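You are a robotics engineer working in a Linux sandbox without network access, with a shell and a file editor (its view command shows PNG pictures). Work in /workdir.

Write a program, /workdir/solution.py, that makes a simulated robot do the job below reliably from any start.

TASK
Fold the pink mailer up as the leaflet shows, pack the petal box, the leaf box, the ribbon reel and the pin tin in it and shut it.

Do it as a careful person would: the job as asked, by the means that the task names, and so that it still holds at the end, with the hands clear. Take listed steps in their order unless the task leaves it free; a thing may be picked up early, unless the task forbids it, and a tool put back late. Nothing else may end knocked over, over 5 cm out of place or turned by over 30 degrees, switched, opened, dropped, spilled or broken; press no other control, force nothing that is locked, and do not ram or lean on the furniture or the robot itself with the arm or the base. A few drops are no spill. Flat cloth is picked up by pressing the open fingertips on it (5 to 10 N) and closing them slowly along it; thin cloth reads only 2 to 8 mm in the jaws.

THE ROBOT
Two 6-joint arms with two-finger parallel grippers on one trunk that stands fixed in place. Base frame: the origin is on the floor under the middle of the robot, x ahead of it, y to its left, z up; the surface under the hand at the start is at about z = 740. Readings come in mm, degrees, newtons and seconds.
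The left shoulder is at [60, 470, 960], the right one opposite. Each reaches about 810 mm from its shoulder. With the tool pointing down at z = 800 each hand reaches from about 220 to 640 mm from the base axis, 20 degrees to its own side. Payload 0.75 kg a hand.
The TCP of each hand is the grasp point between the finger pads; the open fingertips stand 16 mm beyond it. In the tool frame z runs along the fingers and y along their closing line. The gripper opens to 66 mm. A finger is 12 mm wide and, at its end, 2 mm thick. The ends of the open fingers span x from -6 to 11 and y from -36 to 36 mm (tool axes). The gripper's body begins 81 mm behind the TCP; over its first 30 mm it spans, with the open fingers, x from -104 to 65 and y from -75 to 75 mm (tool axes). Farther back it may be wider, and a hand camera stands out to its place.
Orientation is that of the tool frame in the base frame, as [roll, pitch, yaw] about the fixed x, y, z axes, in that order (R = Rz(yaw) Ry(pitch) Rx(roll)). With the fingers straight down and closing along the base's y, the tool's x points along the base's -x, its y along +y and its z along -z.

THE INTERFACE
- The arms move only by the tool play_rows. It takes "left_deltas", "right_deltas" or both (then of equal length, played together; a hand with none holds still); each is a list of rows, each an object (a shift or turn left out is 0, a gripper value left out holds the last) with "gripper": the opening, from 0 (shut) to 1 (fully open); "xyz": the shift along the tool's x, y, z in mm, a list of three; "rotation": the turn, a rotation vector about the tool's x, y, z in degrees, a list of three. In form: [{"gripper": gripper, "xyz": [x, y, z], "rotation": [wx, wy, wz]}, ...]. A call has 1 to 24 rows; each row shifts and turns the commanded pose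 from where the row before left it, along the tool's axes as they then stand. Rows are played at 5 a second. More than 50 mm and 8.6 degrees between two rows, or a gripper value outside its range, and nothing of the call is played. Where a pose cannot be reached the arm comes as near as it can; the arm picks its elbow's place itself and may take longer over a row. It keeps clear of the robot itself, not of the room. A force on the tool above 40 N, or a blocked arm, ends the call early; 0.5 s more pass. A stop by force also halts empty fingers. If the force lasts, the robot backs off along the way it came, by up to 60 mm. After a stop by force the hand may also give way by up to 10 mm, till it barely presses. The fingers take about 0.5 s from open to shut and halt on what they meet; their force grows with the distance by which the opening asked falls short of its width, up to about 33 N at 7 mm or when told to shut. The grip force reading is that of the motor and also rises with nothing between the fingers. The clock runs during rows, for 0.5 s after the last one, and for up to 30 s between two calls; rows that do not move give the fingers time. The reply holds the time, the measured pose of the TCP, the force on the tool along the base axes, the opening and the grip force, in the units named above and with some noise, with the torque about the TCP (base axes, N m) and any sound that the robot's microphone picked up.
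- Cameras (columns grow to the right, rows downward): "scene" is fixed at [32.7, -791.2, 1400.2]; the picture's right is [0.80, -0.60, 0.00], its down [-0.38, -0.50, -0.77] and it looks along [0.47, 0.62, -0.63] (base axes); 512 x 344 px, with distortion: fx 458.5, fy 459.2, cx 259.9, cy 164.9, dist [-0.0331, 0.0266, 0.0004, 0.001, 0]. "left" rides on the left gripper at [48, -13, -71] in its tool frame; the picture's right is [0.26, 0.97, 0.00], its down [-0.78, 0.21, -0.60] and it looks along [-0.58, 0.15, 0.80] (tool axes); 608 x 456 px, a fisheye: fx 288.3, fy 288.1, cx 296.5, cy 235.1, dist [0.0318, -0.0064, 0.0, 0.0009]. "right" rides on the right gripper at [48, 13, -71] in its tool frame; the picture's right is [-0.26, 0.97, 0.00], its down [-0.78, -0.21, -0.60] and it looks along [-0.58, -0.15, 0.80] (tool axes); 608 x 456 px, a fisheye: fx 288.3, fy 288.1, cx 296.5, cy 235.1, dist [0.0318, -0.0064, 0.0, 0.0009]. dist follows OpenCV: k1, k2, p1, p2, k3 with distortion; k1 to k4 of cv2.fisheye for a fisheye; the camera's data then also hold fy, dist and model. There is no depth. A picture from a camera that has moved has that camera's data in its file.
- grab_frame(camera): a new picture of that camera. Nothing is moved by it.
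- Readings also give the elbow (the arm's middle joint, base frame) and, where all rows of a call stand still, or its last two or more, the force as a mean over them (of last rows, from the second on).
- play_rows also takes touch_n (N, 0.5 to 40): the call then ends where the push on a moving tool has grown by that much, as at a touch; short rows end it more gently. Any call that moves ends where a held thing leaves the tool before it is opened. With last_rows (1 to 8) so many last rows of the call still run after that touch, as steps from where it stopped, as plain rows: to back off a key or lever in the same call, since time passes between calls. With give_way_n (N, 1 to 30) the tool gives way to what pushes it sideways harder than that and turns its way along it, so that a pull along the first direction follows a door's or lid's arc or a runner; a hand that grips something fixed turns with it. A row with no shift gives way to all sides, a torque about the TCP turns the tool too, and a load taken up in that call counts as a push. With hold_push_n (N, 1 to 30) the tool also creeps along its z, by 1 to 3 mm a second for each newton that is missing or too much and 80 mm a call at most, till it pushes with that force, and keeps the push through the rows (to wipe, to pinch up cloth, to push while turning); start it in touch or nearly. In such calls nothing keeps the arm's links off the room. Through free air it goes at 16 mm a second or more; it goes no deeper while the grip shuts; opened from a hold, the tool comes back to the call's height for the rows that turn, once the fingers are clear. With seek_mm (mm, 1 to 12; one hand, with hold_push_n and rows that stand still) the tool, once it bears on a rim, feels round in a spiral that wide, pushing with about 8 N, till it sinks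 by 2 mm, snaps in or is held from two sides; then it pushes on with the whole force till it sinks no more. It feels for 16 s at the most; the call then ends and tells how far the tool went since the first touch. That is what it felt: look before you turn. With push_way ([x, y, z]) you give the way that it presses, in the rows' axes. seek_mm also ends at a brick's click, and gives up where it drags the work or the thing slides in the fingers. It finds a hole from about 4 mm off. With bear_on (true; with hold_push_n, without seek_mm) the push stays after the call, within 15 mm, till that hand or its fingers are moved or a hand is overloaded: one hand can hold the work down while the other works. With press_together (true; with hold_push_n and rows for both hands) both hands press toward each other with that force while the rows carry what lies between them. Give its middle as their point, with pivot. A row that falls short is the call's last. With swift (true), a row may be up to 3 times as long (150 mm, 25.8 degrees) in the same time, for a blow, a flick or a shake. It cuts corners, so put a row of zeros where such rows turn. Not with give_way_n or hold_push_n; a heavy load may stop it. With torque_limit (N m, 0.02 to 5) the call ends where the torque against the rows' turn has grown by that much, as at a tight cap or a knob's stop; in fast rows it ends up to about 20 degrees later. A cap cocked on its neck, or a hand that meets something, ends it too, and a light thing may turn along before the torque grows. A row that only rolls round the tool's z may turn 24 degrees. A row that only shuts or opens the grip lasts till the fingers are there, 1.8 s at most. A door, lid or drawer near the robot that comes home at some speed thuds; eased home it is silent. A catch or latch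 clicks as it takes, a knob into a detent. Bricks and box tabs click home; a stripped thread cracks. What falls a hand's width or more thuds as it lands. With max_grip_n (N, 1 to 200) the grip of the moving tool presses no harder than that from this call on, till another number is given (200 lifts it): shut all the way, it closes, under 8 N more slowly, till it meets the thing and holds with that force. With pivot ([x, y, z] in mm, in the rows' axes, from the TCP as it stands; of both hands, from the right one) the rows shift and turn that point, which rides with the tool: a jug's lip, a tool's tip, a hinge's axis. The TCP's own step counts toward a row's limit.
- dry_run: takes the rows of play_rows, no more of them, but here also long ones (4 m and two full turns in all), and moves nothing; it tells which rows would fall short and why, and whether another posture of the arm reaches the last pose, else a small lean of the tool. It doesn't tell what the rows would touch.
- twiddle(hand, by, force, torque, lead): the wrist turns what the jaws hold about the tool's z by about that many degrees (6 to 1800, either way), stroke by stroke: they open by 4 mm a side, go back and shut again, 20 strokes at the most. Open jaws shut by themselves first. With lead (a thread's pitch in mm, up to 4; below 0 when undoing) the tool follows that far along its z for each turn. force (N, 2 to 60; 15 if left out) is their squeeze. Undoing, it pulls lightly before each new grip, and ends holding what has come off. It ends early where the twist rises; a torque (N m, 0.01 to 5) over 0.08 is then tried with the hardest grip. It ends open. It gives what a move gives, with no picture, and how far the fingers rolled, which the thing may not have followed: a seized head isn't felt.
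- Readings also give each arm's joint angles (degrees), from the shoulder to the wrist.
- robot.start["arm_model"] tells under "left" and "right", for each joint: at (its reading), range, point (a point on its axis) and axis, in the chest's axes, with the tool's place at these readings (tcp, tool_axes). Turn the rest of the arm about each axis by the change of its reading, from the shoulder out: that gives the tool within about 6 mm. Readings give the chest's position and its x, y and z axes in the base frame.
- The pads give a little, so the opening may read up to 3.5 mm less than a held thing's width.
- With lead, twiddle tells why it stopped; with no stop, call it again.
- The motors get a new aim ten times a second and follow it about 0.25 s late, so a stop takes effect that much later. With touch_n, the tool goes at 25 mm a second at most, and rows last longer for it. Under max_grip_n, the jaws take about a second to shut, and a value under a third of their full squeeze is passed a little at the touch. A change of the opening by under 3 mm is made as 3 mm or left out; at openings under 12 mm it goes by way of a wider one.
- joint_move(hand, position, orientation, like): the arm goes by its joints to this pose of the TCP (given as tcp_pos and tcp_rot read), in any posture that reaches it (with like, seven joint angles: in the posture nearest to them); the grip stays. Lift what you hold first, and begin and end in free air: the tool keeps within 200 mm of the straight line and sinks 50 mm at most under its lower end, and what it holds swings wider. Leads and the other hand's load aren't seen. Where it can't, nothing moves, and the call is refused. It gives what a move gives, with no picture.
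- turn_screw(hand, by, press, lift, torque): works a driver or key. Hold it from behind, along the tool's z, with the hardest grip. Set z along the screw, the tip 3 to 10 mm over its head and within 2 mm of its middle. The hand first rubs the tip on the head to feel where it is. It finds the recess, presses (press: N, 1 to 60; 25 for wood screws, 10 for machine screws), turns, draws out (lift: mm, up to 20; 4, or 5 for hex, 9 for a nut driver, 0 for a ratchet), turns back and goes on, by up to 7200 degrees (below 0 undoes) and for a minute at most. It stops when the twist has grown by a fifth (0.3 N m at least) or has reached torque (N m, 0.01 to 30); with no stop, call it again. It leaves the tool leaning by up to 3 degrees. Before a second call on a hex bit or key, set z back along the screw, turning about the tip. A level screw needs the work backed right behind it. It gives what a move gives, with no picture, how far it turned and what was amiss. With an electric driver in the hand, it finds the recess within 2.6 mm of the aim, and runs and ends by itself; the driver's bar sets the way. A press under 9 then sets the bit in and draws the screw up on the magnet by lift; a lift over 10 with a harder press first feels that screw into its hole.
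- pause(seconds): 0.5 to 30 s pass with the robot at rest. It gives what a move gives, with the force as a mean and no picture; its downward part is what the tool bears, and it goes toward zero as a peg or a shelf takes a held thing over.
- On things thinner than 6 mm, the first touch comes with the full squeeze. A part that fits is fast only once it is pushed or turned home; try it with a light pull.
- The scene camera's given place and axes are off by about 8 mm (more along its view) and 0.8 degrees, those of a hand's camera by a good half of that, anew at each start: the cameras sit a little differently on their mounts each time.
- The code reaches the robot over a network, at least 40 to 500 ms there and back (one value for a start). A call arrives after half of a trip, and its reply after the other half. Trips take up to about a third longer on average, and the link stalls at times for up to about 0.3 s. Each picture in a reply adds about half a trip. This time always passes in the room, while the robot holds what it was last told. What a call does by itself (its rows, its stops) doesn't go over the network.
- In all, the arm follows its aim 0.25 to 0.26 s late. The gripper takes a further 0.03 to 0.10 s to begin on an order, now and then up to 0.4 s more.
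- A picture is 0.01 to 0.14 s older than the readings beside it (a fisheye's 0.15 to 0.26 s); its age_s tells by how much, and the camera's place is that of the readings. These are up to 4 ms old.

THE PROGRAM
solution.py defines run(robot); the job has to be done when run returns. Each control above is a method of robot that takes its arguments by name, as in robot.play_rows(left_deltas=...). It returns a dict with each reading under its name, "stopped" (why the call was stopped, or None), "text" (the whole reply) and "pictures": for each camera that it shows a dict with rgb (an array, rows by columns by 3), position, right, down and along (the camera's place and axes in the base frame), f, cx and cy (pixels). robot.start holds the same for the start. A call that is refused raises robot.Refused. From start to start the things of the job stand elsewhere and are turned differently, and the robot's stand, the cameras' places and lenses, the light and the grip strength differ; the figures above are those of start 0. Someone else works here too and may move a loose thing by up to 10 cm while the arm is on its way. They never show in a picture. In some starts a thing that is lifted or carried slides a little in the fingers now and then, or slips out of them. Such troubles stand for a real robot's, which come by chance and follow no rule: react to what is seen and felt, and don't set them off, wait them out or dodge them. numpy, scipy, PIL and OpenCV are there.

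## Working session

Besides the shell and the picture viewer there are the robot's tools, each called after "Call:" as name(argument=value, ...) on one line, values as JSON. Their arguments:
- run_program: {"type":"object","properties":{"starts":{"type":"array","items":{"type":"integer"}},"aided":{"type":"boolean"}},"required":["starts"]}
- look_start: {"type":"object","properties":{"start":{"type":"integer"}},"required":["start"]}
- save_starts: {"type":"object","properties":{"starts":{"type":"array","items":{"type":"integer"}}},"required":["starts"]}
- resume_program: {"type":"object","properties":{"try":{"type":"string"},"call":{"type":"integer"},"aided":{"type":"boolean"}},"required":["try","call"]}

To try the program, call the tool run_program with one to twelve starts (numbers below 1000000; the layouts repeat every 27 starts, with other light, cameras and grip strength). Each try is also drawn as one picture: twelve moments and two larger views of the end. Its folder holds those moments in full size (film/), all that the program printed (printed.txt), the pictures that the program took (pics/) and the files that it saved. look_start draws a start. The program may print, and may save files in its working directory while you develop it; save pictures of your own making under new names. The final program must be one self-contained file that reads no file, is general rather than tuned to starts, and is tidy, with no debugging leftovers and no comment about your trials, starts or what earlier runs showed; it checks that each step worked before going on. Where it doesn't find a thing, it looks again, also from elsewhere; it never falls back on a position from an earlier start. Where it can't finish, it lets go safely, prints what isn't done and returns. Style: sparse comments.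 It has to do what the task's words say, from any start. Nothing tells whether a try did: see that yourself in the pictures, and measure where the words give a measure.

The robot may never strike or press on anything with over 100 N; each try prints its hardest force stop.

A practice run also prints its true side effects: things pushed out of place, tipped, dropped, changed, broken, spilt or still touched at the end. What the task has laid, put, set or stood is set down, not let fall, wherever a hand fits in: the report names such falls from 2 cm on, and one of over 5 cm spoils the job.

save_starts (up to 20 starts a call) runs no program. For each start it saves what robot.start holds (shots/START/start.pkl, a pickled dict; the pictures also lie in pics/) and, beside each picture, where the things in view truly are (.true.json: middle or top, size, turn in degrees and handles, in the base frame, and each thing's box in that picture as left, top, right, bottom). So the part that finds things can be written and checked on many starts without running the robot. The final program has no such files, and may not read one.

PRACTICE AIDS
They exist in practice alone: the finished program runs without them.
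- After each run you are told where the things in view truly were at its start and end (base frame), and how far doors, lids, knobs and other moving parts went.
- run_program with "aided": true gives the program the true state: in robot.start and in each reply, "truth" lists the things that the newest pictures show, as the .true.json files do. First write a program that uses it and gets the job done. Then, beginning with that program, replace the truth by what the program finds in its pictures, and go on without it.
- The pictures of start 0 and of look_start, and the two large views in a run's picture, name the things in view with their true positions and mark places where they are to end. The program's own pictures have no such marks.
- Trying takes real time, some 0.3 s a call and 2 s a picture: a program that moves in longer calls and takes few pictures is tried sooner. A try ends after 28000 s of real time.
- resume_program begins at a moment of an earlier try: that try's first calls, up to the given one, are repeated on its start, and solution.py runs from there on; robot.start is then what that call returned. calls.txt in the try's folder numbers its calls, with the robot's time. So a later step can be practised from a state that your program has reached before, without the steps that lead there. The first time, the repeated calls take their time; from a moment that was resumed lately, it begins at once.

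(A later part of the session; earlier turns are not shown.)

```bash
cd /workdir && cat exp/dev.py exp/cal.py exp/lib.py exp/job0.py exp/f1.py exp/f2.py
```

```text
# ---- development harness
import pickle, base64, zlib
np.set_printoptions(precision=1, suppress=True, linewidth=200)
class Counted:
    def __init__(s, robot, n=0):
        s._r=robot; s.n=n; s.start=robot.start; s.Refused=robot.Refused; s.truth={}; s.note(robot.start); s.log=[]
    def note(s, r):
        for t in r.get('truth') or []: s.truth[t['name'].replace('pink mailer ','')]=t
    def __getattr__(s, name):
        if name.startswith('_'): raise AttributeError(name)
        def call(**kw):
            r=getattr(s._r,name)(**kw); s.n+=1; s.note(r)
            extra={k:v for k,v in r.items() if not k.startswith(('left','right','chest')) and k not in ('stopped','text','time_s','truth','pictures','taken','stops so far')}
            if extra: print('   [%d]'%s.n, extra)
            return r
        return call
SHORT={'front wall':'F','back wall':'B','lid':'L','tuck flap':'T'}
for _s in HANDS:
    for _k,_v in {'front ear':'fe','back ear':'be','outer wall':'o','wall top':'t','inner wall':'i','lid wing':'w'}.items(): SHORT[_s+' '+_k]=_s[0].upper()+_v
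MUTE=set()
def tline(body):
    T=body.robot.truth; now={t['name'].replace('pink mailer ','') for t in body.reply.get('truth') or []}
    m=T.get('pink mailer')
    return ('' if m is None else "M%.0f,%.0f,%.0f %.0f t%.0f "%(*m['centre'],m['yaw'],m['tilt']))+' '.join("%s=%.1f"%(v,T[k]["now"]) for k,v in SHORT.items() if k in now and abs(T[k]['now'])>2 and v not in MUTE)
def show(body, arm, tag='', m=None):
    p,R=arm.pose(); t,Rt=arm.target()
    f=(lambda v:v) if m is None else (lambda v:v@m.R)
    print(f"[{body.robot.n}] {tag} {arm.hand[0]} p",p if m is None else m.local(p),'e',f(p-t),'F',f(arm.force),'w',arm.width,'|',tline(body))
def save(name, body, *rest):
    r=body.robot; reply=body.reply; body.robot=None; body.reply=None
    pickle.dump((r.n,r.truth,body,rest),open(f'ck_{name}.pkl','wb')); body.robot=r; body.reply=reply; print('checkpoint',name,'call',r.n)
class _U(pickle.Unpickler):
    def find_class(s, mod, name):
        return globals()[name] if name in ('Body','Arm','Mailer','Job','Camera','Thing','Droop','Mover') else super().find_class(mod,name)
def restore(robot):
    import io
    n,truth,body,rest=_U(io.BytesIO(zlib.decompress(base64.b64decode(CK)))).load()
    body.robot=Counted(robot,n); body.robot.truth={**truth,**body.robot.truth}; body.reply=robot.start
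    if 'left_tcp_pos' in robot.start: body.take(robot.start)
    return (body,)+tuple(rest)
import sys as _sys, types as _types
_m=_sys.modules.setdefault('devmod',_types.ModuleType('devmod'))
for _c in ('Body','Arm','Mailer','Job','Camera','Thing','Droop','Mover'):
    if _c in globals(): globals()[_c].__module__='devmod'; setattr(_m,_c,globals()[_c])
DOWN=frame(-EZ,x=-EX)
def calibrate(body):
    arms=[body.left,body.right]
    for a in arms: body.jump(a,a.joints_for(vec(300,380*a.side,980),DOWN))
    sc,blank=match_blank([body.picture('scene')],range(-180,180,4),(350,0),200)
    C=[]
    for a in arms:
        s=a.side; y=blank[1]*0.5; own=[]
        for p,z,x in [([380,30*s,880],[0.2,-0.3*s,-1],[-1,0,0]),([330,0,850],[0.2,-0.3*s,-1],[-1,s,0]),([320,20*s,815],[0.0,-0.7*s,-1],[0,s,0]),([300,50*s,830],[0,0,-1],[1,s,0]),([290,50*s,830],[-0.25,0,-1],[-1,0,0]),
                      ([330,120*s,810],[0,0.1*s,-1],[-1,-0.6*s,0]),([370,80*s,830],[0.6,0,-1],[-1,0,0])]:
            q=a.joints_for(vec(*p)+y*EY,frame(z,x=x))
            if q is None: print('skip',p); continue
            body.play({a:a.swing(q,200)},rest=1,free=True)
            own.append(body.picture(a.hand))
        print('mount res',fit_mount(a,own))
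        for c in own:
            a.place_camera(c,c.q)
            if align_camera(c,blank): C.append(c)
        body.play({a:a.swing(a.joints_for(vec(300,380*a.side,940),DOWN),200)},free=True)
    mounts=[a.mount for a in arms]
    blank,res=fit_arms(arms,C,blank,mounts); np.set_printoptions(precision=2); print('blank',blank,res,len(C),[(a.offset,a.mount[0]-m[0]) for a,m in zip(arms,mounts)])
    np.set_printoptions(precision=1); pickle.dump((C,blank,mounts),open('calpics.pkl','wb')) if False else 0
    return Mailer(*blank)
def tool(m,z,y=None,x=None):
    return m.R@frame(z,x=x,y=y)
def go(body,a,p,R,grip=None,up=70,speed=180):
    q=a.joints_for(p+[0,0,up],R,None)
    if q is None: raise Failed('no reach %s'%p)
    body.play({a:a.swing(q,speed,grip)},free=True)
def rise(body,a,dz=80,grip=None):
    p,R=a.pose(); body.play({a:a.line([(a.target()[0],None)],push=[0,0,0])+[]}); body.move(a,a.target()[0]+[0,0,dz],grip=grip)
def hold(body,m,a,x,y,R,f=12):
    go(body,a,m.at(x,y,30),R,0); body.move(a,m.at(x,y,12),free=True); body.settle(a,within=2)
    body.move(a,m.at(x,y,3),speed=30); body.play({a:a.stay(3,push=[0,0,-f])}); show(body,a,'hold',m)
class Arc:
    """hinge point h, outward dir u (flat), up dir n; finger = trailing finger corner"""
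    def __init__(s,body,a,m,h,u,tilt,w,xdir):
        s.body,s.a,s.m=body,a,m; s.h=m.at(*h); s.u=m.R@vec(*u); s.n=EZ; s.xdir=m.R@vec(*xdir); s.set(tilt,w)
    def set(s,tilt,w):
        s.R=frame(-s.u*sin(tilt)-s.n*cos(tilt),x=s.xdir); s.w=w; y=s.R[:,1]; s.off=y*np.sign(y@s.u)*w/2
    def uz(s,u,z): return s.h+s.u*u+s.n*z-s.off
    def pol(s,th,r,t=0): return s.uz(r*cos(th)+t*sin(th),r*sin(th)-t*cos(th))
    def rad(s,th): return s.u*cos(th)+s.n*sin(th)
    def sh(s,tag):
        d=s.a.pose()[0]+s.off-s.h; h=vec(d@s.u,d@s.n); print('[%d]'%s.body.robot.n,tag,h,'th %.1f r %.1f'%(heading(h),norm(h)),'F',s.a.force@s.m.R,s.a.width,tline(s.body))
    def pry(s,r,ths,f=5):
        body,a=s.body,s.a
        go(body,a,s.uz(r+5,20),s.R,s.w); print(a.q)
        body.move(a,s.uz(r+5,5),free=True); body.settle(a)
        body.move(a,s.uz(r+5,-1),speed=20,push=-3*EZ); s.sh('down')
        body.move(a,s.pol(0,r,0.8),speed=20,push=-s.u*f-EZ); s.sh('push')
        for th in ths:
            body.move(a,s.pol(th,r,0.8),speed=30,push=-s.rad(th)*f); s.sh(th)
        body.move(a,s.pol(th,r+10),speed=40,push=[0,0,0]); s.sh('off')
    def path(s,pts,speed=50,each=False):
        if each:
            for p in pts: s.body.play({s.a:s.a.line([(s.pol(*p),s.R)],speed,s.w)}); s.sh(p)
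        else: s.body.play({s.a:s.a.line([(s.pol(*p),s.R) for p in pts],speed,s.w)}); s.sh(pts[-1])
def dry(body,a,poses):
    rows=[]; c=a.command
    for p,R in poses:
        n=(p-R@TIP,R); rows.append({'xyz':(c[1].T@(n[0]-c[0])).tolist(),'rotation':rotvec(c[1].T@n[1]).tolist()}); c=n
    return body.robot._r.dry_run(**{a.hand+'_deltas':rows})
def now(body,name): return body.robot.truth[LONG[name]]['now']
def pry2(j,A,r,f,ths,name,travel=True):
    body,a=A.body,A.a
    if travel: j.travel(a,A.uz(r+5,45),A.R,A.w)
    body.move(a,A.uz(r+5,6),A.R,free=True); body.settle(a)
    body.move(a,A.uz(r+5,-2),speed=20,push=-2.5*EZ)
    body.move(a,A.uz(r-1,-1.6),speed=20,push=-A.u*f-1.5*EZ); A.sh('push')
    d=a.pose()[0]+A.off-A.h; r=d@A.u; z=d[2]
    for th in ths:
        body.move(a,A.pol(th,r,-z),speed=40,push=-A.rad(th)*f); A.sh(th)
        if now(body,name)<2 and th>10:
            body.move(a,A.pol(th,r+10),speed=40,push=[0,0,0]); return None
    return r
def anchor_pry(j,a,h,u,xdir,r,name,N=22,tilts=(-4,-10,-17,-24,-30),w=57,G=200,t0=3.2):
    body,m=j.body,j.mailer; h=m.at(*h); u=m.R@vec(*u); xdir=m.R@vec(*xdir)
    Rt=lambda t:frame(-u*sin(t)-EZ*cos(t),x=xdir)
    out=lambda R:R[:,1]*np.sign(R[:,1]@u)
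    def sh(tag):
        p,R=a.pose(); o=out(R)*a.width/2
        print('[%d]'%body.robot.n,tag,'lead',vec((p-o-h)@u,(p-o-h)[2]),'trail',vec((p+o-h)@u,(p+o-h)[2]),'F',vec(a.force@u,a.force@np.cross(EZ,u),a.force[2]),a.width,body.reply[a.hand+'_grasp_force'],tline(body))
    c=h+u*(r+4-33)
    j.travel(a,c+EZ*45,Rt(t0),66); print(a.q)
    body.move(a,c+EZ*7,free=True); body.settle(a)
    body.move(a,c-EZ*1,speed=20,push=-3*EZ); body.play({a:a.stay(3,push=-N*EZ)}); sh('down')
    body.play({a:a.stay(3,grip=w)},max_grip_n=G); sh('squeeze')
    lead=a.target()[0]-out(Rt(t0))*a.width/2
    for t in tilts:
        t1=np.degrees(np.arcsin(-a.target()[1][:,2]@u))
        body.play({a:a.line([(lead+out(Rt(k))*a.width/2,Rt(k)) for k in np.linspace(t1,t,3)[1:]],40)}); sh(t)
    body.play({a:a.stay(3,grip=66)},max_grip_n=200); sh('open')
    body.play({a:a.stay(3,push=[0,0,0])}); body.move(a,a.target()[0]+EZ*30); sh('up')
SIZES={'petal box':(70,48,18),'leaf box':(66,36,17),'ribbon reel':(50,50,18),'pin tin':(43,43,17)}
LONG={'front':'front wall','back':'back wall','lid':'lid','flap':'tuck flap'}
for _s in HANDS:
    for _k,_v in {'front ear':'front ear','back ear':'back ear','outer':'outer wall','top':'wall top','inner':'inner wall','wing':'lid wing'}.items(): LONG[_s+' '+_k]=_s+' '+_v
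class Job(Mover):
    def sync(s,bias=(2,0,-0.3)):
        T=s.body.robot.truth; t=T['pink mailer']
        s.mailer.state.update(x=t['centre'][0]+bias[0],y=t['centre'][1]+bias[1],yaw=t['yaw']+bias[2])
        for k,v in LONG.items():
            if v in T: s.mailer.state[k]=T[v]['now']
    def carry(s,arm,name,to,yaw):
        b=s.body; t=b.robot.truth[name]; p=vec(t['centre'][0]+2,t['centre'][1],TABLE+5); w=SIZES[name][1]
        a=t['yaw'] if 'box' in name else 180
        best=min((a,a+180),key=lambda a:abs(arm.joints_for(p,frame(-EZ,x=[cos(a),sin(a),0]))[5]))
        R=frame(-EZ,x=[cos(best),sin(best),0]); s.travel(arm,p+EZ*50,R,66); b.move(arm,p+EZ*20,free=True); b.settle(arm); b.move(arm,p,speed=40)
        b.play({arm:arm.stay(3,grip=0)},max_grip_n=8); show(b,arm,'grasp'); print(b.reply[arm.hand+'_grasp_force'])
        b.move(arm,p+EZ*50); s.travel(arm,vec(*to,TABLE+55),R); b.move(arm,vec(*to,TABLE+12)); b.move(arm,vec(*to,TABLE+3),speed=20)
        b.play({arm:arm.stay(3,grip=66)},max_grip_n=200); b.move(arm,vec(*to,TABLE+60))
    def drag(s,pl,pr,goal,f=5):
        b,m=s.body,s.mailer; a0=vec(*[m.state[k] for k in ('x','y','yaw')]); pts={s.left:pl,s.right:pr}
        Rs={a:leaning(EY*a.side,25,-EX) for a in s.arms}
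        for a in s.arms: s.press(a,m.at(*pts[a],3),Rs[a],f); show(b,a,'press',m)
        n=12; plans={a:[] for a in s.arms}
        for a in s.arms: plans[a]=a.line([(Mailer(*(a0+(vec(*goal)-a0)*(i+1)/n)).at(*pts[a],2),Rs[a]) for i in range(n)],1000)
        b.play({a:[x for x in plans[a][:n] for _ in (0,1)]+plans[a][n:] for a in s.arms})
        for a in s.arms: show(b,a,'dragged')
        b.play({a:a.stay(2,push=[0,0,0]) for a in s.arms}); b.play({a:a.line([(a.target()[0]+EZ*50,None)]) for a in s.arms})
def adopt(body,m):
    j=Job.__new__(Job); j.body=body; j.arms=j.left,j.right=body.left,body.right; j.mailer=m; j.things={}; j.table_edge=195; j.leaflet=650
    return j
def fsh(j,a,c,tag):
    p,R=a.pose(); body=j.body; z=c.plane(c.origin-R[:,2]); psi=heading(z); o=c.ray(psi-90)*a.width/2; t=c.plane(p+o)
    print('[%d]'%body.robot.n,tag,'in',c.plane(p-o),'out',t,'th %.0f r %.0f psi %.0f ax %.0f'%(heading(t),norm(t),psi,(p-c.origin)@c.axis),'F',vec(a.force@c.out,a.force@c.axis,a.force@c.up),a.width,body.reply[a.hand+'_grasp_force'],tline(body))
def pry_poses(c,r,lean):
    anchor=c.at(0,r+4-OPEN,-1.4)
    return [(anchor+c.ray(a-90)*OPEN/2,c.tool(a)) for a in (87,90+lean/2,90+lean)]
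def best_crease(j,a,name,alongs,plan):
    opts=[Crease(j.mailer,name,al,cam) for al in alongs for cam in (1,-1)]
    sc=[ease(a,plan(c)) for c in opts]; max(sc)<0 and print(name,np.array(sc))
    return opts[int(np.argmax(sc))]
def pry(j,a,name,alongs,r,lean,N=14,G=8,n=4):
    body=j.body; c=best_crease(j,a,name,alongs,lambda c:pry_poses(c,r,lean)); p,R=pry_poses(c,r,lean)[0]
    j.travel(a,p+EZ*45,R,OPEN); body.move(a,p+EZ*6,free=True); body.settle(a)
    body.move(a,p-EZ*1.5,speed=20,push=-3*EZ); side=np.sign(R[:,1]@c.out); a.lever=-side*15
    body.play({a:a.stay(3,push=-N*EZ)}); fsh(j,a,c,'down')
    body.play({a:a.stay(3,grip=50)},max_grip_n=G); fsh(j,a,c,'squeeze')
    w=a.width; anchor=a.target()[0]-c.ray(-3)*w/2; a.lever=-side*w/2; last=87
    for t in np.linspace(87,90+lean,n+1)[1:]:
        body.play({a:a.line([(anchor+c.ray(k-90)*w/2,c.tool(k)) for k in np.linspace(last,t,4)[1:]],50)}); fsh(j,a,c,'%.0f'%t); last=t
    body.play({a:a.stay(2,push=-3*EZ)})
    body.play({a:a.stay(3,grip=OPEN)},max_grip_n=200); fsh(j,a,c,'open')
    body.play({a:a.stay(2,push=np.zeros(3))}); a.lever=0
    body.move(a,a.target()[0]+c.ray(last-30)*45); fsh(j,a,c,'up')
def drag(s,pl,pr,goal,f=10):
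    b,m=s.body,s.mailer; a0=vec(*[m.state[k] for k in ('x','y','yaw')]); pts={s.left:pl,s.right:pr}
    Rs={a:leaning(EY*a.side,25,-EX) for a in s.arms}
    for a in s.arms: s.press(a,m.at(*pts[a],3),Rs[a],f)
    n=12; plans={}
    for a in s.arms:
        path=[Mailer(*(a0+(vec(*goal)-a0)*i/n)).at(*pts[a],2) for i in range(n+1)]
        plans[a]=[]
        for u,v in zip(path,path[1:]):
            for t in (0.5,1): plans[a].append((a.joints_for(u+(v-u)*t,Rs[a],a.aim),0,-EZ*f+unit(v-u)*f*0.3))
    b.play(plans,rest=1)
    for a in s.arms: show(b,a,'dragged')
    b.play({a:a.stay(2,push=[0,0,0]) for a in s.arms}); b.play({a:a.line([(a.target()[0]+EZ*50,None)]) for a in s.arms})
def lat(body,a):
    p,R=a.reading; M=vec(*body.reply[a.hand+'_moment'])+np.cross(R[:,2]*0.1997,a.force)
    return np.cross(M,R[:,2])/0.2157
_fsh=fsh
def fsh(j,a,c,tag):
    p,R=a.pose(); body=j.body; z=c.plane(c.origin-R[:,2]); psi=heading(z); o=c.ray(psi-90)*a.width/2; t=c.plane(p+o); L=lat(body,a)
    print('[%d]'%body.robot.n,tag,'in',c.plane(p-o),'out',t,'th %.1f r %.0f psi %.0f ax %.0f'%(heading(t),norm(t),psi,(p-c.origin)@c.axis),'Fz %.0f'%a.force[2],'lat',vec(L@c.ray(psi-90),L@c.axis),a.width,body.reply[a.hand+'_grasp_force'],tline(body))
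def pry(j,a,name,alongs,r,leans,N=18,G=10,speed=100):
    body=j.body; c=best_crease(j,a,name,alongs,lambda c:pry_poses(c,r,30)); p,R=pry_poses(c,r,30)[0]
    j.travel(a,p+EZ*45,R,OPEN); body.move(a,p+EZ*6,free=True); body.settle(a)
    body.move(a,p-EZ*1.5,speed=20,push=-3*EZ); side=np.sign(R[:,1]@c.out); a.lever=-side*15
    body.play({a:a.stay(3,push=-N*EZ)})
    body.play({a:a.stay(8,grip=50)},max_grip_n=G); fsh(j,a,c,'squeeze')
    w=a.width; anchor=a.target()[0]-c.ray(-3)*w/2; a.lever=-side*w/2; last=87
    for t in leans:
        t+=90
        if t==last: body.play({a:a.stay(20)})
        else: body.play({a:[(a.joints_for(anchor+c.ray(k-90)*w/2,c.tool(k),a.aim),a.grip,a.push) for k in np.linspace(last,t,1+int(np.ceil(abs(t-last)/7)))[1:]]},rest=1)
        fsh(j,a,c,'%.0f'%t); last=t
    body.play({a:a.stay(2,push=-3*EZ)})
    body.play({a:a.stay(3,grip=OPEN)},max_grip_n=200)
    body.play({a:a.stay(2,push=np.zeros(3))}); a.lever=0
    body.move(a,a.target()[0]+c.ray(last-30)*45); fsh(j,a,c,'up')
def pry(j,a,name,alongs,r,lean,N=17,G=12):
    body=j.body; c=best_crease(j,a,name,alongs,lambda c:pry_poses(c,r,lean)); p,R=pry_poses(c,r,lean)[0]
    j.travel(a,p+EZ*45,R,OPEN); body.move(a,p+EZ*6,free=True); body.settle(a)
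    side=np.sign(R[:,1]@c.out); w=r+4.5
    body.move(a,p-EZ*2,speed=20,push=-4*EZ)
    body.play({a:[s for g in np.linspace(OPEN,w,4)[1:] for s in a.stay(1,grip=g)]},rest=1); fsh(j,a,c,'closed')
    a.lever=-side*15; body.play({a:a.stay(3,push=-N*EZ)})
    body.play({a:a.stay(4,grip=w-9)},max_grip_n=G); fsh(j,a,c,'squeeze')
    w=a.width; anchor=a.target()[0]-c.ray(-3)*w/2; a.lever=-side*w/2
    body.play({a:[(a.joints_for(anchor+c.ray(k-90)*w/2,c.tool(k),a.aim),a.grip,-EZ*(N-(k-87)*0.1)) for k in np.linspace(87,90+lean,2+int(lean/6))[1:]]},rest=1)
    fsh(j,a,c,'lifted'); ok=a.width>a.grip+1
    body.play({a:a.stay(3,grip=OPEN)},max_grip_n=200); fsh(j,a,c,'open')
    body.play({a:a.stay(2,push=np.zeros(3))}); a.lever=0
    body.move(a,a.target()[0]+c.ray(70)*45); fsh(j,a,c,'up')
    return ok
def pry(j,a,name,alongs,r,lean,N=15,G=10):
    body=j.body; c=best_crease(j,a,name,alongs,lambda c:pry_poses(c,r,lean)); p,R=pry_poses(c,r,lean)[0]
    j.travel(a,p+EZ*45,R,OPEN); body.move(a,p+EZ*6,free=True); body.settle(a)
    side=np.sign(R[:,1]@c.out); w=r+6
    body.move(a,p-EZ*2,speed=20,push=-3*EZ)
    body.play({a:[s for g in np.linspace(OPEN,w,3)[1:] for s in a.stay(1,grip=g)]},rest=1)
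    a.lever=-side*20; body.play({a:a.stay(3,push=-N*EZ-c.out*1.5)})
    body.play({a:a.stay(6,grip=w-14)},max_grip_n=G); fsh(j,a,c,'squeeze')
    w=a.width; anchor=a.target()[0]-c.ray(-3)*w/2; a.lever=-side*w/2
    body.play({a:[(a.joints_for(anchor+c.ray(k-90)*w/2,c.tool(k),a.aim),a.grip,a.push) for k in np.linspace(87,90+lean,2+int(lean/1.2))[1:]]},rest=10)
    fsh(j,a,c,'lifted'); ok=a.width>w-4.5
    body.play({a:a.stay(3,grip=OPEN)},max_grip_n=200)
    body.play({a:a.stay(2,push=np.zeros(3))}); a.lever=0
    body.move(a,a.target()[0]+c.ray(70)*45); fsh(j,a,c,'up')
    return ok
def lp(j,x,y,z,lean,cam):
    m=j.mailer; lean=vec(*lean,0); a=norm(lean)
    return m.at(x,y,z),leaning(m.R@lean if a else EX,a,m.R@vec(*cam,0))
def msh(j,a,tag):
    m=j.mailer; p,R=a.pose(); body=j.body
    print('[%d]'%body.robot.n,tag,a.hand[0],m.local(p),'e',(p-a.target()[0])@m.R,'lat',lat(body,a)@m.R,'Fz %.0f'%a.force[2],'w',a.width,'|',tline(body))
def sweep_front(j,a,h,top=160,psi=52,w=30):
    body,m=j.body,j.mailer
    j.press(h,*lp(j,0,15,3,(0,42),(1,0)),16)
    c=best_crease(j,a,'front',(-30,30),lambda c:[c.outer_finger(c.at(t,43),psi,w) for t in (5,90,160)]); th=m.state['front']
    E=lambda t:c.at(t,53.2,1.4); f=c.ray(psi-5.6); d=(c.plane(E(th))[1]+0.5)/f[2]; low=E(th)-f*d
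    j.travel(a,*c.outer_finger(E(th)+c.out*15+EZ*35,psi,w),grip=w)
    body.move(a,*c.outer_finger(low+c.out*10,psi,w),free=True); body.settle(a)
    body.move(a,*c.outer_finger(low,psi,w),speed=30,push=-c.out*2); fsh(j,a,c,'in')
    body.play({a:a.line([c.outer_finger(E(t)-f*k,psi,w) for t,k in ((th+8,d+1),(28,(d+13)/2),(42,12))],30,push=c.ray(120)*2)}); fsh(j,a,c,42)
    arc=lambda t0,t1:[c.outer_finger(c.at(t,41,1.4),psi,w) for t in np.linspace(t0,t1,2+int(abs(t1-t0)/12))[1:]]
    last=42
    for t in (100,135,top):
        body.play({a:a.line(arc(last,t),50,push=c.ray(t+90)*min(t*0.06,8))},rest=3); fsh(j,a,c,t); last=t
    body.take(body.robot.pause(seconds=30)); fsh(j,a,c,'held')
    body.play({a:a.line(arc(top,70),50,push=[0,0,0])}); body.move(a,a.target()[0]+c.ray(60)*40); fsh(j,a,c,'off')
    j.withdraw(h,EZ*45+m.R[:,1]*20)
def lift_lid(j,a,h,top=158,psi_top=55):
    body,m=j.body,j.mailer; s=h.side
    j.press(h,*lp(j,-45*s,-12,3,(-14*s,-14),(s,0)),16); msh(j,h,'hold')
    k=best_crease(j,a,'flap',(0,),lambda c:[c.outer_finger(c.at(a,45),b,30) for a,b in ((5,60),(90,100))]); th=m.state['flap']; w=30
    c=Crease(m,'back',0); c.camera=k.camera
    E=k.at(th,47.8,1.4); f=k.ray(60-5.6)
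    j.travel(a,*k.outer_finger(E+c.out*15+EZ*35,60,w),grip=w)
    low=E-f*(k.plane(E)[1]-0.5)/f[2]
    body.move(a,*k.outer_finger(low+c.out*10,60,w),free=True); body.settle(a)
    body.move(a,*k.outer_finger(low-c.out*2,60,w),speed=30)
    body.play({a:a.line([c.outer_finger(c.at(t,r,1.4),psi,w) for t,r,psi in ((6,196,52),(12,190,42),(18,175,36),(21,150,33),(22,122,32))],50)})
    body.play({a:a.line([(c.at(24,122),c.tool(30))],30,grip=0)},rest=3); fsh(j,a,c,'pinch')
    P=lambda t:(c.at(t,53)+c.ray(min(t,psi_top))*69,c.tool(min(t,psi_top)))
    arc=lambda t0,t1:[P(t) for t in np.linspace(t0,t1,2+int(abs(t1-t0)/10))[1:]]
    last=24
    for t in (55,90,130,top):
        body.play({a:a.line(arc(last,t),40,push=c.ray(t+90)*min(t*0.06,8)-c.ray(t)*2)},rest=3); fsh(j,a,c,t); last=t
    body.take(body.robot.pause(seconds=30)); fsh(j,a,c,'held')
    body.play({a:a.line(arc(top,90),40,push=[0,0,0])},rest=1); fsh(j,a,c,'back')
    body.play({a:a.stay(3,grip=60)}); body.move(a,a.target()[0]+c.ray(psi_top-5)*100); fsh(j,a,c,'out')
    j.withdraw(h,EZ*70)
def carry_box(j,a,goal):
    body,m=j.body,j.mailer; s=a.side
    G=lambda z:lp(j,-55*s,-55.5,z,(-28*s,0),(s,0))
    p,R=G(22); j.travel(a,p-R[:,2]*60,R,grip=35); body.move(a,p-R[:,2]*15,free=True); body.settle(a); body.move(a,p,speed=40)
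    body.play({a:a.stay(4,grip=0)}); msh(j,a,'pinch')
    a0=vec(*[m.state[k] for k in ('x','y','yaw')]); path=[G(42)]
    for t in np.linspace(0,1,9)[1:]:
        m.state.update(zip(('x','y','yaw'),a0+(vec(*goal)-a0)*t)); path.append(G(42))
    body.play({a:a.line(path,60)},free=True); msh(j,a,'carried'); body.settle(a)
    body.move(a,*G(22),speed=30,push=-3*EZ); body.play({a:a.stay(3,push=-12*EZ)}); msh(j,a,'set')
```

```bash
cd /workdir && cat exp/f3.py exp/f4.py exp/f5.py exp/e30.py exp/e31.py plan.py t1.py util.py mont.py build.py
```

```text
def look(j):
    j.body.picture('scene'); j.sync(); print('   look',tline(j.body))
def sname(a): return a.hand+' '
def fold_ear(j,a,end,hold=0):
    body,m=j.body,j.mailer; s=-a.side; e=1 if end=='back' else -1; name=a.hand+' '+end+' ear'
    def P(t,r=40,z=13,back=0):
        lean=vec(s*np.interp(t,(-30,90,170),(38,22,0)),-e*np.interp(t,(80,170),(0,22)))
        x,y=85+r*cos(t),54.5-r*sin(t)
        p,R=lp(j,s*x,e*y,z,lean,(-s,0)); return p-R[:,2]*back,R
    t0=m.state[name]-28
    j.travel(a,*P(t0,back=60),grip=0); body.move(a,*P(t0,back=12),free=True); body.settle(a,within=2); body.move(a,*P(t0),speed=40)
    arc=lambda u,v:[P(t) for t in np.linspace(u,v,2+int(abs(v-u)/15))[1:]]
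    last=t0
    for t in (20,90,140,175):
        body.play({a:a.line(arc(last,t),50,push=m.R@vec(-s*sin(t),-e*cos(t),0)*np.clip(t/50,1,3.5))},rest=2); msh(j,a,'%s %d'%(end,t)); last=t
    if hold: body.take(body.robot.pause(seconds=hold)); msh(j,a,'held')
    body.play({a:a.line(arc(last,120),50,push=[0,0,0])}); body.move(a,a.target()[0]+EZ*60); msh(j,a,'off')
def roll_side(j,a,h):
    body,m=j.body,j.mailer; s=-a.side
    c=Crease(m,a.hand+' outer',0); c.camera=-m.R[:,1]
    def I(u,z,psi,w): return c.origin+c.out*u+c.up*z+c.ray(psi-90)*w/2,c.tool(psi)
    def O(u,z,psi,w): return c.outer_finger(c.origin+c.out*u+c.up*z,psi,w)
    p0,R0=h.target()
    j.travel(a,*I(135,40,48,0),grip=0); body.move(a,*I(130,3,48,0),free=True); body.settle(a,within=2)
    body.play({h:h.stay(2,push=[0,0,0])}); body.move(h,p0+EZ*25,rot(c.axis*4)@R0,speed=40); msh(j,h,'lifted')
    body.move(a,*I(92,3,48,0),speed=50); body.move(a,*I(90,22,48,0),speed=50); fsh(j,a,c,'under')
    body.move(h,p0,R0,speed=30,push=-3*EZ); body.play({h:h.stay(3,push=-12*EZ)}); msh(j,h,'set')
    def go(path,tag,push=(0,0),speed=45):
        body.play({a:a.follow([(p,w,c.out*push[0]+c.up*push[1]) for p,w in path],speed)},rest=2); tag and fsh(j,a,c,tag)
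    go([(I(92*cos(t),92*sin(t),48,0),0) for t in (25,40,55,70)],0,(-1,1))
    go([(I(12,89,48,0),0),(I(-8,86,48,20),20)],0,(-2,0))
    go([(O(3,42,48,42),42)],'fork',(-2,-1))
    go([(O(3,42,p,w),w) for p,w in ((58,34),(66,30))],'66',(-1,-5))
    go([(O(3,38,p,w),w) for p,w in ((78,32),(90,32))],'90',(0,-6))
    go([(O(2,30,90,28),28),(O(2,26,90,22),22)],'down',(0,-6))
    go([(O(1.4,24,90,14),14)],'14',(0,-6))
    return c,go,O
def trim_back(j,a):
    body,m=j.body,j.mailer; s=-a.side
    c=Crease(m,'back',84*s); b=m.state['back']; Rt=frame(-EZ,x=-m.R[:,1])
    P=lambda t:c.at(t,28,-32)
    j.travel(a,P(b)+EZ*50,Rt,35); body.move(a,P(b)+EZ*20,free=True); body.settle(a); body.move(a,P(b),speed=40)
    body.play({a:a.stay(3,grip=0)})
    body.move(a,P(92),speed=20,push=c.ray(230)*7,rest=4); msh(j,a,'trim')
    body.play({a:a.stay(2,push=[0,0,0])}); body.play({a:a.stay(3,grip=25)}); body.move(a,a.target()[0]+EZ*60); msh(j,a,'  free')
def get_under(j,a,h):
    body,m=j.body,j.mailer; s=-a.side
    c=Crease(m,a.hand+' outer',0); c.camera=-m.R[:,1]
    def I(u,z,psi,w): return c.origin+c.out*u+c.up*z+c.ray(psi-90)*w/2,c.tool(psi)
    p0,R0=h.target()
    j.travel(a,*I(135,40,48,0),grip=0); body.move(a,*I(130,3,48,0),free=True); body.settle(a,within=2)
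    body.play({h:h.stay(2,push=[0,0,0])}); body.move(h,p0+EZ*25,rot(c.axis*4)@R0,speed=40)
    body.move(a,*I(92,3,48,0),speed=50); body.move(a,*I(90,22,48,0),speed=50)
    body.move(h,p0,R0,speed=30,push=-3*EZ); body.play({h:h.stay(3,push=-12*EZ)}); msh(j,h,'set')
def roller(j,a):
    body,m=j.body,j.mailer
    c=Crease(m,a.hand+' outer',0); c.camera=-m.R[:,1]
    def I(u,z,psi,w): return c.origin+c.out*u+c.up*z+c.ray(psi-90)*w/2,c.tool(psi)
    def O(u,z,psi,w): return c.outer_finger(c.origin+c.out*u+c.up*z,psi,w)
    def go(path,tag,push=(0,0),speed=45):
        body.play({a:a.follow([(p,w,c.out*push[0]+c.up*push[1]) for p,w in path],speed)},rest=2); tag and fsh(j,a,c,tag)
    return c,go,I,O
def fold_ear(j,a,end,top=160,hold=10):
    body,m=j.body,j.mailer; s=-a.side; e=1 if end=='back' else -1; name=a.hand+' '+end+' ear'
    def P(t,r=40,z=13,back=0):
        lean=vec(s*np.interp(t,(-30,90,170),(38,22,0)),-e*np.interp(t,(80,170),(0,22)))
        x,y=85+r*cos(t),54.5-r*sin(t)
        p,R=lp(j,s*x,e*y,z,lean,(-s,0)); return p-R[:,2]*back,R
    t0=m.state[name]-28
    j.travel(a,*P(t0,back=60),grip=0); body.move(a,*P(t0,back=12),free=True); body.settle(a,within=2); body.move(a,*P(t0),speed=40)
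    arc=lambda u,v:[P(t) for t in np.linspace(u,v,2+int(abs(v-u)/15))[1:]]
    last=t0
    for t in (20,90,140,top):
        body.play({a:a.line(arc(last,t),50,push=m.R@vec(-s*sin(t),-e*cos(t),0)*np.clip(t/50,1,3.5))},rest=2); last=t
    msh(j,a,'%s %d'%(end,t))
    if hold: body.take(body.robot.pause(seconds=hold))
    body.play({a:a.line(arc(last,120),50,push=[0,0,0])}); body.move(a,a.target()[0]+EZ*60); msh(j,a,'off')
def hold_side(j,a):
    body,m=j.body,j.mailer
    c=Crease(m,a.hand+' outer',0); c.camera=-m.R[:,1]; p=c.origin-c.out*3+EZ*22
    j.travel(a,p+EZ*55,c.tool(90),36); body.move(a,p+EZ*40,free=True); body.settle(a,within=2); body.move(a,p,speed=40)
    body.play({a:a.stay(4,grip=0)}); body.play({a:a.stay(3,push=-12*EZ)}); msh(j,a,'holds')
def let_go(j,a,w=30,by=60):
    body=j.body
    body.play({a:a.stay(2,push=[0,0,0])}); body.play({a:a.stay(3,grip=w)},max_grip_n=200); body.move(a,a.target()[0]-a.target()[1][:,2]*by)
def roll(j,a):
    body,m=j.body,j.mailer
    c,go,I,O=roller(j,a)
    go([(I(92*cos(t),92*sin(t),48,0),0) for t in (25,40,55,70)],0,(-1,1))
    go([(I(12,89,48,0),0),(I(-8,86,48,20),20)],'up',(-2,0))
    go([(O(3,42,48,48),48),(O(3,42,60,48),48),(O(3,42,75,48),48),(O(3,40,90,48),48)],'90',(-1,-2))
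    go([(O(2,22,90,34),34),(O(2,20,90,26),26)],'26',(0,-2))
    go([(O(1.4,20,90,18),18),(O(1.4,20,90,11),11)],'11',(0,0))
    body.play({a:a.stay(5,grip=0,push=-5*EZ)}); fsh(j,a,c,'shut')
    p0=a.target()[0]
    body.move(a,p0-EZ,c.tool(106),speed=30,rest=2); fsh(j,a,c,106)
    body.move(a,p0,c.tool(90),speed=30,rest=2); fsh(j,a,c,'back')
def lid_grip(m,a,angle,x,s,tilt,back=0):
    side=-a.side; Rl,pl=m.frames(lid=angle)['lid']
    z=-(Rl[:,0]*side*cos(tilt)+Rl[:,1]*sin(tilt))
    return Rl@vec(side*x,107.3+s,0)+pl-z*back,frame(z,x=-Rl[:,1])
def take_lid(j,a,goal=8):
    body,m=j.body,j.mailer; l0=m.state['lid']; G=lambda t,back=0:lid_grip(m,a,t,52,38,25,back)
    j.travel(a,*G(l0,85),grip=50); body.move(a,*G(l0,70),free=True); body.settle(a); body.move(a,*G(l0),speed=50)
    body.play({a:a.stay(4,grip=0)}); msh(j,a,'pinch')
    body.play({a:a.line([G(t) for t in np.linspace(l0,goal,6)[1:]],30,push=-6*EZ)},rest=2); msh(j,a,'raised')
def fork_poses(c,tilt,r,cam):
    z=-(c.out*cos(tilt)+c.axis*sin(tilt)); R=frame(z,x=cam)
    def P(t,back=0):
        p=c.at(t,r,2.5); w=max(0,(p-c.origin)@c.up+4)
        return (p-c.up*w/2-z*back,R),w
    return P
def fork(j,a,name,along,tilt,r,cam,hold,top=165):
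    body,m=j.body,j.mailer; c=Crease(m,name,along); P=fork_poses(c,tilt,r,cam); t0=m.state[name]-30
    j.travel(a,*P(t0,45)[0],grip=0); body.move(a,*P(t0,20)[0],free=True); body.settle(a,within=2); body.move(a,*P(t0)[0],speed=40)
    last=t0
    for t in (45,90,130,top):
        body.play({a:a.follow([(*P(k),c.ray(k+90)*np.interp(k,(0,90,130,165),(1,3.5,3,0))) for k in np.linspace(last,t,5)[1:]],40)},rest=2); last=t
        p=a.pose()[0]+c.up*a.width/2; 0
    body.play({a:a.stay(4,grip=0)}); msh(j,a,'squeezed')
    for _ in range(hold): body.take(body.robot.pause(seconds=30))
    return c
def unfork(j,a,up,by=55):
    body=j.body; p,R=a.target()
    body.play({a:a.stay(2,push=np.zeros(3))})
    body.play({a:a.follow([((p+up*26,R),OPEN,np.zeros(3))],30)})
    body.move(a,a.target()[0]-R[:,2]*by,speed=50)
def push_lid(j,a,steps=(40,55,62,70,80,90),s=88):
    body,m=j.body,j.mailer; c=Crease(m,'lid',0); l0=m.state['lid']
    P=lambda t,u=0:(c.at(t,s,2.5+u),lp(j,0,0,0,(-25*a.side,np.interp(t,(10,70),(15,0))),(a.side,0))[1])
    p,R=P(l0,12); j.travel(a,p+EZ*50,R,0); body.move(a,p,free=True); body.settle(a,within=2); last=l0
    for t in steps:
        body.play({a:a.line([P(k) for k in np.linspace(last,t,3)[1:]],30,push=c.ray(t+90)*2)},rest=1); msh(j,a,t); last=t
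    body.play({a:a.stay(4,push=-12*EZ)}); msh(j,a,'press'); body.take(body.robot.pause(seconds=5))
    body.play({a:a.stay(3,push=np.zeros(3))})
    for z in (8,40): body.move(a,a.target()[0]+EZ*z,speed=30,rest=3); msh(j,a,'up')
def shut_lid(j,a,steps=(20,35,50,60,66,72,80,91)):
    body,m=j.body,j.mailer; c=Crease(m,'lid',0); l0=m.state['lid']; side=-a.side*m.R[:,0]
    def P(t,up=0):
        psi=np.interp(t,(8,64,72,85),(-15,22,22,0)); w=np.interp(t,(70,85),(24,34))
        s=np.interp(t,(8,40,64),(92,92,96))
        z=-(c.ray(psi)*cos(22)+side*sin(22)); y=c.ray(psi+90)
        return (c.at(t,s,1.8)+y*w/2+EZ*up,frame(z,x=np.cross(z,y)*np.sign(np.cross(z,y)@side))),w
    (p,R),w=P(l0); j.travel(a,p+EZ*55,R,40); body.move(a,p+EZ*22,free=True); body.settle(a,within=1.5); body.move(a,p+EZ*2,speed=30,grip=w); last=l0; msh(j,a,'on')
    for t in steps:
        body.play({a:a.follow([(*P(k),-EZ*2.5) for k in np.linspace(last,t,4)[1:]],30)},rest=1); msh(j,a,t); last=t
    body.play({a:a.stay(4,push=-14*EZ)}); msh(j,a,'press'); body.take(body.robot.pause(seconds=20))
    body.play({a:a.stay(3,push=np.zeros(3))})
    for z in (8,20,40): body.move(a,a.target()[0]+EZ*z,speed=30,rest=3); msh(j,a,'up')
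def between(A,B,side,lean):
    y=unit(A-B); n=np.cross(side,y); n*=np.sign(n[2]); z=-(n*cos(lean)+side*sin(lean)); x=np.cross(y,z)
    return ((A+B)/2,frame(z,x=x*np.sign(x@side))),norm(A-B)
def swing_lid(j,a,goals):
    body,m=j.body,j.mailer; c=Crease(m,'lid',0); p0,R0=a.target(); l0=m.state['lid']
    G=lambda t:(c.origin+rot(c.axis*(t-l0))@(p0-c.origin),rot(c.axis*(t-l0))@R0)
    body.play({a:a.line([G(t) for t in goals],30)},rest=2); msh(j,a,'swung'); return c
def insist(body,arms,within=1.0,most=9,tries=4):
    for _ in range(tries):
        plans={}
        for a in arms:
            e=a.target()[0]-a.pose()[0]
            if norm(e)>within:
                f=a.push+0.5*e; plans[a]=a.stay(2,push=f*min(1,most/norm(f)))
        if not plans: break
        body.play(plans)
def stop_pose(m,a,lean=(52,24),gap=0):
    s=-a.side; w=vec(s*sin(lean[0])*cos(lean[1]),sin(lean[1]),cos(lean[0])*cos(lean[1]))
    R=frame(-m.R@w,y=m.R[:,1]); R=R if R[2,0]<0 else R*[-1,-1,1]
    return m.at(0,59+gap,36),R
def corner(m,a,lam,theta,d=34,lean=25):
    side=-a.side*m.R[:,0]; Rl,pl=m.frames(lid=lam)['lid']; Rf,pf=m.frames(lid=lam,flap=theta)['flap']
    return between(Rf@vec(0,212.7+d,-3)+pf,Rl@vec(0,212.7-d,-3)+pl,side,lean)
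def run(robot):
    body,m=restore(robot); L,R=body.left,body.right; j=adopt(body,m); j.sync(); MUTE.update(('Rfe','Rbe','Ro','Rt','Ri','Lfe','Lbe','Lo','Lt','Li','F'))
    Rl=m.frames()['lid'][0]
    fork(j,R,'right wing',107.3+62,-18,32,Rl[:,1],0); body.play({R:R.stay(3,push=-6*EZ)}); j.sync()
    let_go(j,L,40,90); body.picture('scene'); j.sync(); Rl=m.frames()['lid'][0]
    c=fork(j,L,'left wing',107.3+62,18,32,Rl[:,1],0); unfork(j,L,c.up); msh(j,L,'off'); j.park(L); j.sync()
    c=swing_lid(j,R,(16,25)); look(j); save('r1',body,m); MUTE.update(('Lw','Rw'))
    a=L; side=-m.R[:,0]; k=Crease(m,'flap',0); d=34
    Rt=between(k.at(107,d,1.4),k.at(180,d,-1.4),side,25)[0][1]; y=Rt[:,1]*np.sign(Rt[:,1]@k.up)
    def P(t):
        A=k.at(t,d,1.4); w=np.interp(t,(60,107),(40,norm(k.at(107,d,1.4)-k.at(180,d,-1.4))))
        return (A-y*w/2,Rt),w
    (p,_),w=P(-25); j.travel(a,p-Rt[:,2]*45,Rt,w); body.move(a,p-Rt[:,2]*20,free=True); body.settle(a)
    body.play({a:a.follow([(*P(t),k.ray(t+90)*np.interp(t,(0,90),(1,5))) for t in (-25,0,20,40,60,80,95,107)],40)},rest=2); msh(j,a,'folded')
    body.play({a:a.stay(3,grip=a.grip-3)}); msh(j,a,'squeezed'); print(body.reply['left_grasp_force'])
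    body.play({a:a.stay(4,push=np.zeros(3))}); msh(j,a,'no push'); print(body.reply['left_grasp_force'])
    unfork(j,R,c.ray(115)); msh(j,a,'R off'); print(body.reply['left_grasp_force']); j.park(R); look(j); save('r2',body,m)
    for i in range(3):
        body.play({a:a.stay(5,grip=a.grip+3.1)}); msh(j,a,'opened'); print(body.reply['left_grasp_force'])
def run(robot):
    body,m=restore(robot); L,R=body.left,body.right; j=adopt(body,m); j.sync(); MUTE.update(('Rfe','Rbe','Ro','Rt','Ri','Lfe','Lbe','Lo','Lt','Li','Lw','Rw'))
    a=L; side=-m.R[:,0]; c=Crease(m,'lid',0); l0=m.state['lid']; p0,R0=a.pose()
    def G(t): return c.origin+rot(c.axis*(t-l0))@(p0-c.origin),rot(c.axis*(t-l0))@R0
    def sh(tag): msh(j,a,tag); print('      g',body.reply['left_grasp_force'])
    body.play({a:a.follow([(G(l0),33,-EZ)],30)},rest=2); sh('squeeze')
    for t in (40,50,58,63,68):
        body.play({a:a.follow([(G(t),33,-EZ*1.5)],25)},rest=1); sh(t)
    p,Rt=a.target(); y=Rt[:,1]*np.sign(Rt[:,1]@m.R[:,1]); B=p+y*33/2; s=norm(c.plane(B)); print('rear',s,heading(c.plane(B)))
    for t,psi,w in ((72,22,42),(78,12,50),(85,5,50),(92,0,50)):
        B=c.at(t,s,1.8); pose,w=between(B+c.ray(psi+90)*w,B,side,25)
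        body.play({a:a.follow([(pose,w,-EZ*2.5)],25)},rest=1); sh(t)
    body.play({a:a.stay(4,push=-12*EZ)}); msh(j,a,'press'); body.take(body.robot.pause(seconds=20))
    body.play({a:a.stay(3,push=np.zeros(3))})
    for z in (8,40): body.move(a,a.target()[0]+EZ*z,speed=30,rest=3); msh(j,a,'up')
    body.take(body.robot.pause(seconds=30)); msh(j,a,'later'); j.park(a); MUTE.clear(); look(j)
from util import *
import types
class FakeArm(Arm):
    def __init__(s,hand): s.hand,s.side,s.offset=hand,SIDE[hand],np.zeros(6)
L,R=FakeArm('left'),FakeArm('right')
def apart(a,wa,b,wb): return min(min(gaps(a,wa,hand_points(b,wb))),min(gaps(b,wb,hand_points(a,wa))))
def mk(x,y,yaw,**k):
    m=Mailer(x,y,yaw); m.state.update({n.replace('_',' '):v for n,v in k.items()}); return m
def low(p,w): 
    P=hand_points(p,w); return P[:len(CASING_POINTS),2].min()-TABLE
from plan import *
exec(open('exp/f5.py').read())
for X in (335,380):
  m=mk(X,5,-90,front=90,back=91,lid=25,flap=75,left_wing=103,right_wing=103,**{s+'_'+k:90 for s in HANDS for k in ('outer','top','inner','front_ear','back_ear')})
  for lean in ((45,24),(52,24),(60,24),(60,28)):
    p=stop_pose(m,R,lean); P=hand_points(p,0)
    print(X,lean,R.joints_for(*p),'low',round(P[:len(CASING_POINTS),2].min()-TABLE),'far',round((P[:,0]-0.55*(P[:,2]-TABLE)).max()-X),round(ease(R,[p])),[np.round(gaps(p,0,mailer_points(m,lid=l))) for l in (8,25)],[round(apart(p,0,*corner(m,L,l,t))) for l,t in ((25,75),(25,111),(60,111))])
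  for lean in (25,40):
    print([(round(ease(L,[corner(m,L,l,t,lean=lean)[0]],corner(m,L,l,t)[1])),round(corner(m,L,l,t)[1])) for l,t in ((25,75),(25,111),(60,111),(71,111))])
import glob, json, pickle, sys, time
for f in sorted(glob.glob('/workdir/src/[a-y]_*.py')): exec(compile(open(f).read(),f,'exec'))
from mont import mont
np.set_printoptions(precision=1, suppress=True, linewidth=200)
def load(path):
    d=json.load(open(path+'.json')); d['rgb']=cv2.imread(path+'.png')[...,::-1].copy(); return d
def rpy(r): return Rotation.from_euler('xyz', r, degrees=True).as_matrix()
def truth(s):
    th={}
    for c in ['scene','left','right']:
        for t in json.load(open(f'/workdir/shots/{s}/pics/000_{c}.true.json'))['things']: th[t['name']]=t
    return th
import sys, cv2, numpy as np
def mont(files, cols, scale, out, label=True):
    ims=[cv2.imread(f) if isinstance(f,str) else f for f in files]
    h=max(i.shape[0] for i in ims); w=max(i.shape[1] for i in ims)
    H,W=int(h*scale),int(w*scale)
    rows=(len(ims)+cols-1)//cols
    M=np.zeros((rows*H,cols*W,3),np.uint8)
    for k,i in enumerate(ims):
        r=cv2.resize(i,(int(i.shape[1]*scale),int(i.shape[0]*scale)),interpolation=cv2.INTER_CUBIC if scale>1 else cv2.INTER_AREA)
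        if label and isinstance(files[k],str): cv2.putText(r,files[k][-28:],(3,12),0,0.4,(0,255,255),1)
        M[(k//cols)*H:(k//cols)*H+r.shape[0],(k%cols)*W:(k%cols)*W+r.shape[1]]=r
    cv2.imwrite(out,M)
if __name__=='__main__':
    mont(sys.argv[4:],int(sys.argv[2]),float(sys.argv[3]),sys.argv[1])
import sys, glob, base64, zlib, os
src=''.join(open(f).read() for f in sorted(glob.glob('/workdir/src/[a-y]_*.py')))
if len(sys.argv)>1:
    src+=open('/workdir/exp/dev.py').read()
    for a in sys.argv[1:]:
        if a.endswith('.pkl'): src+='\nCK=%r\n'%base64.b64encode(zlib.compress(open(a,'rb').read())).decode()
        else: src+='\n'+open(a).read()
else: src+=open('/workdir/src/z_run.py').read()
compile(src,'solution.py','exec'); open('/workdir/solution.py','w').write(src)
```

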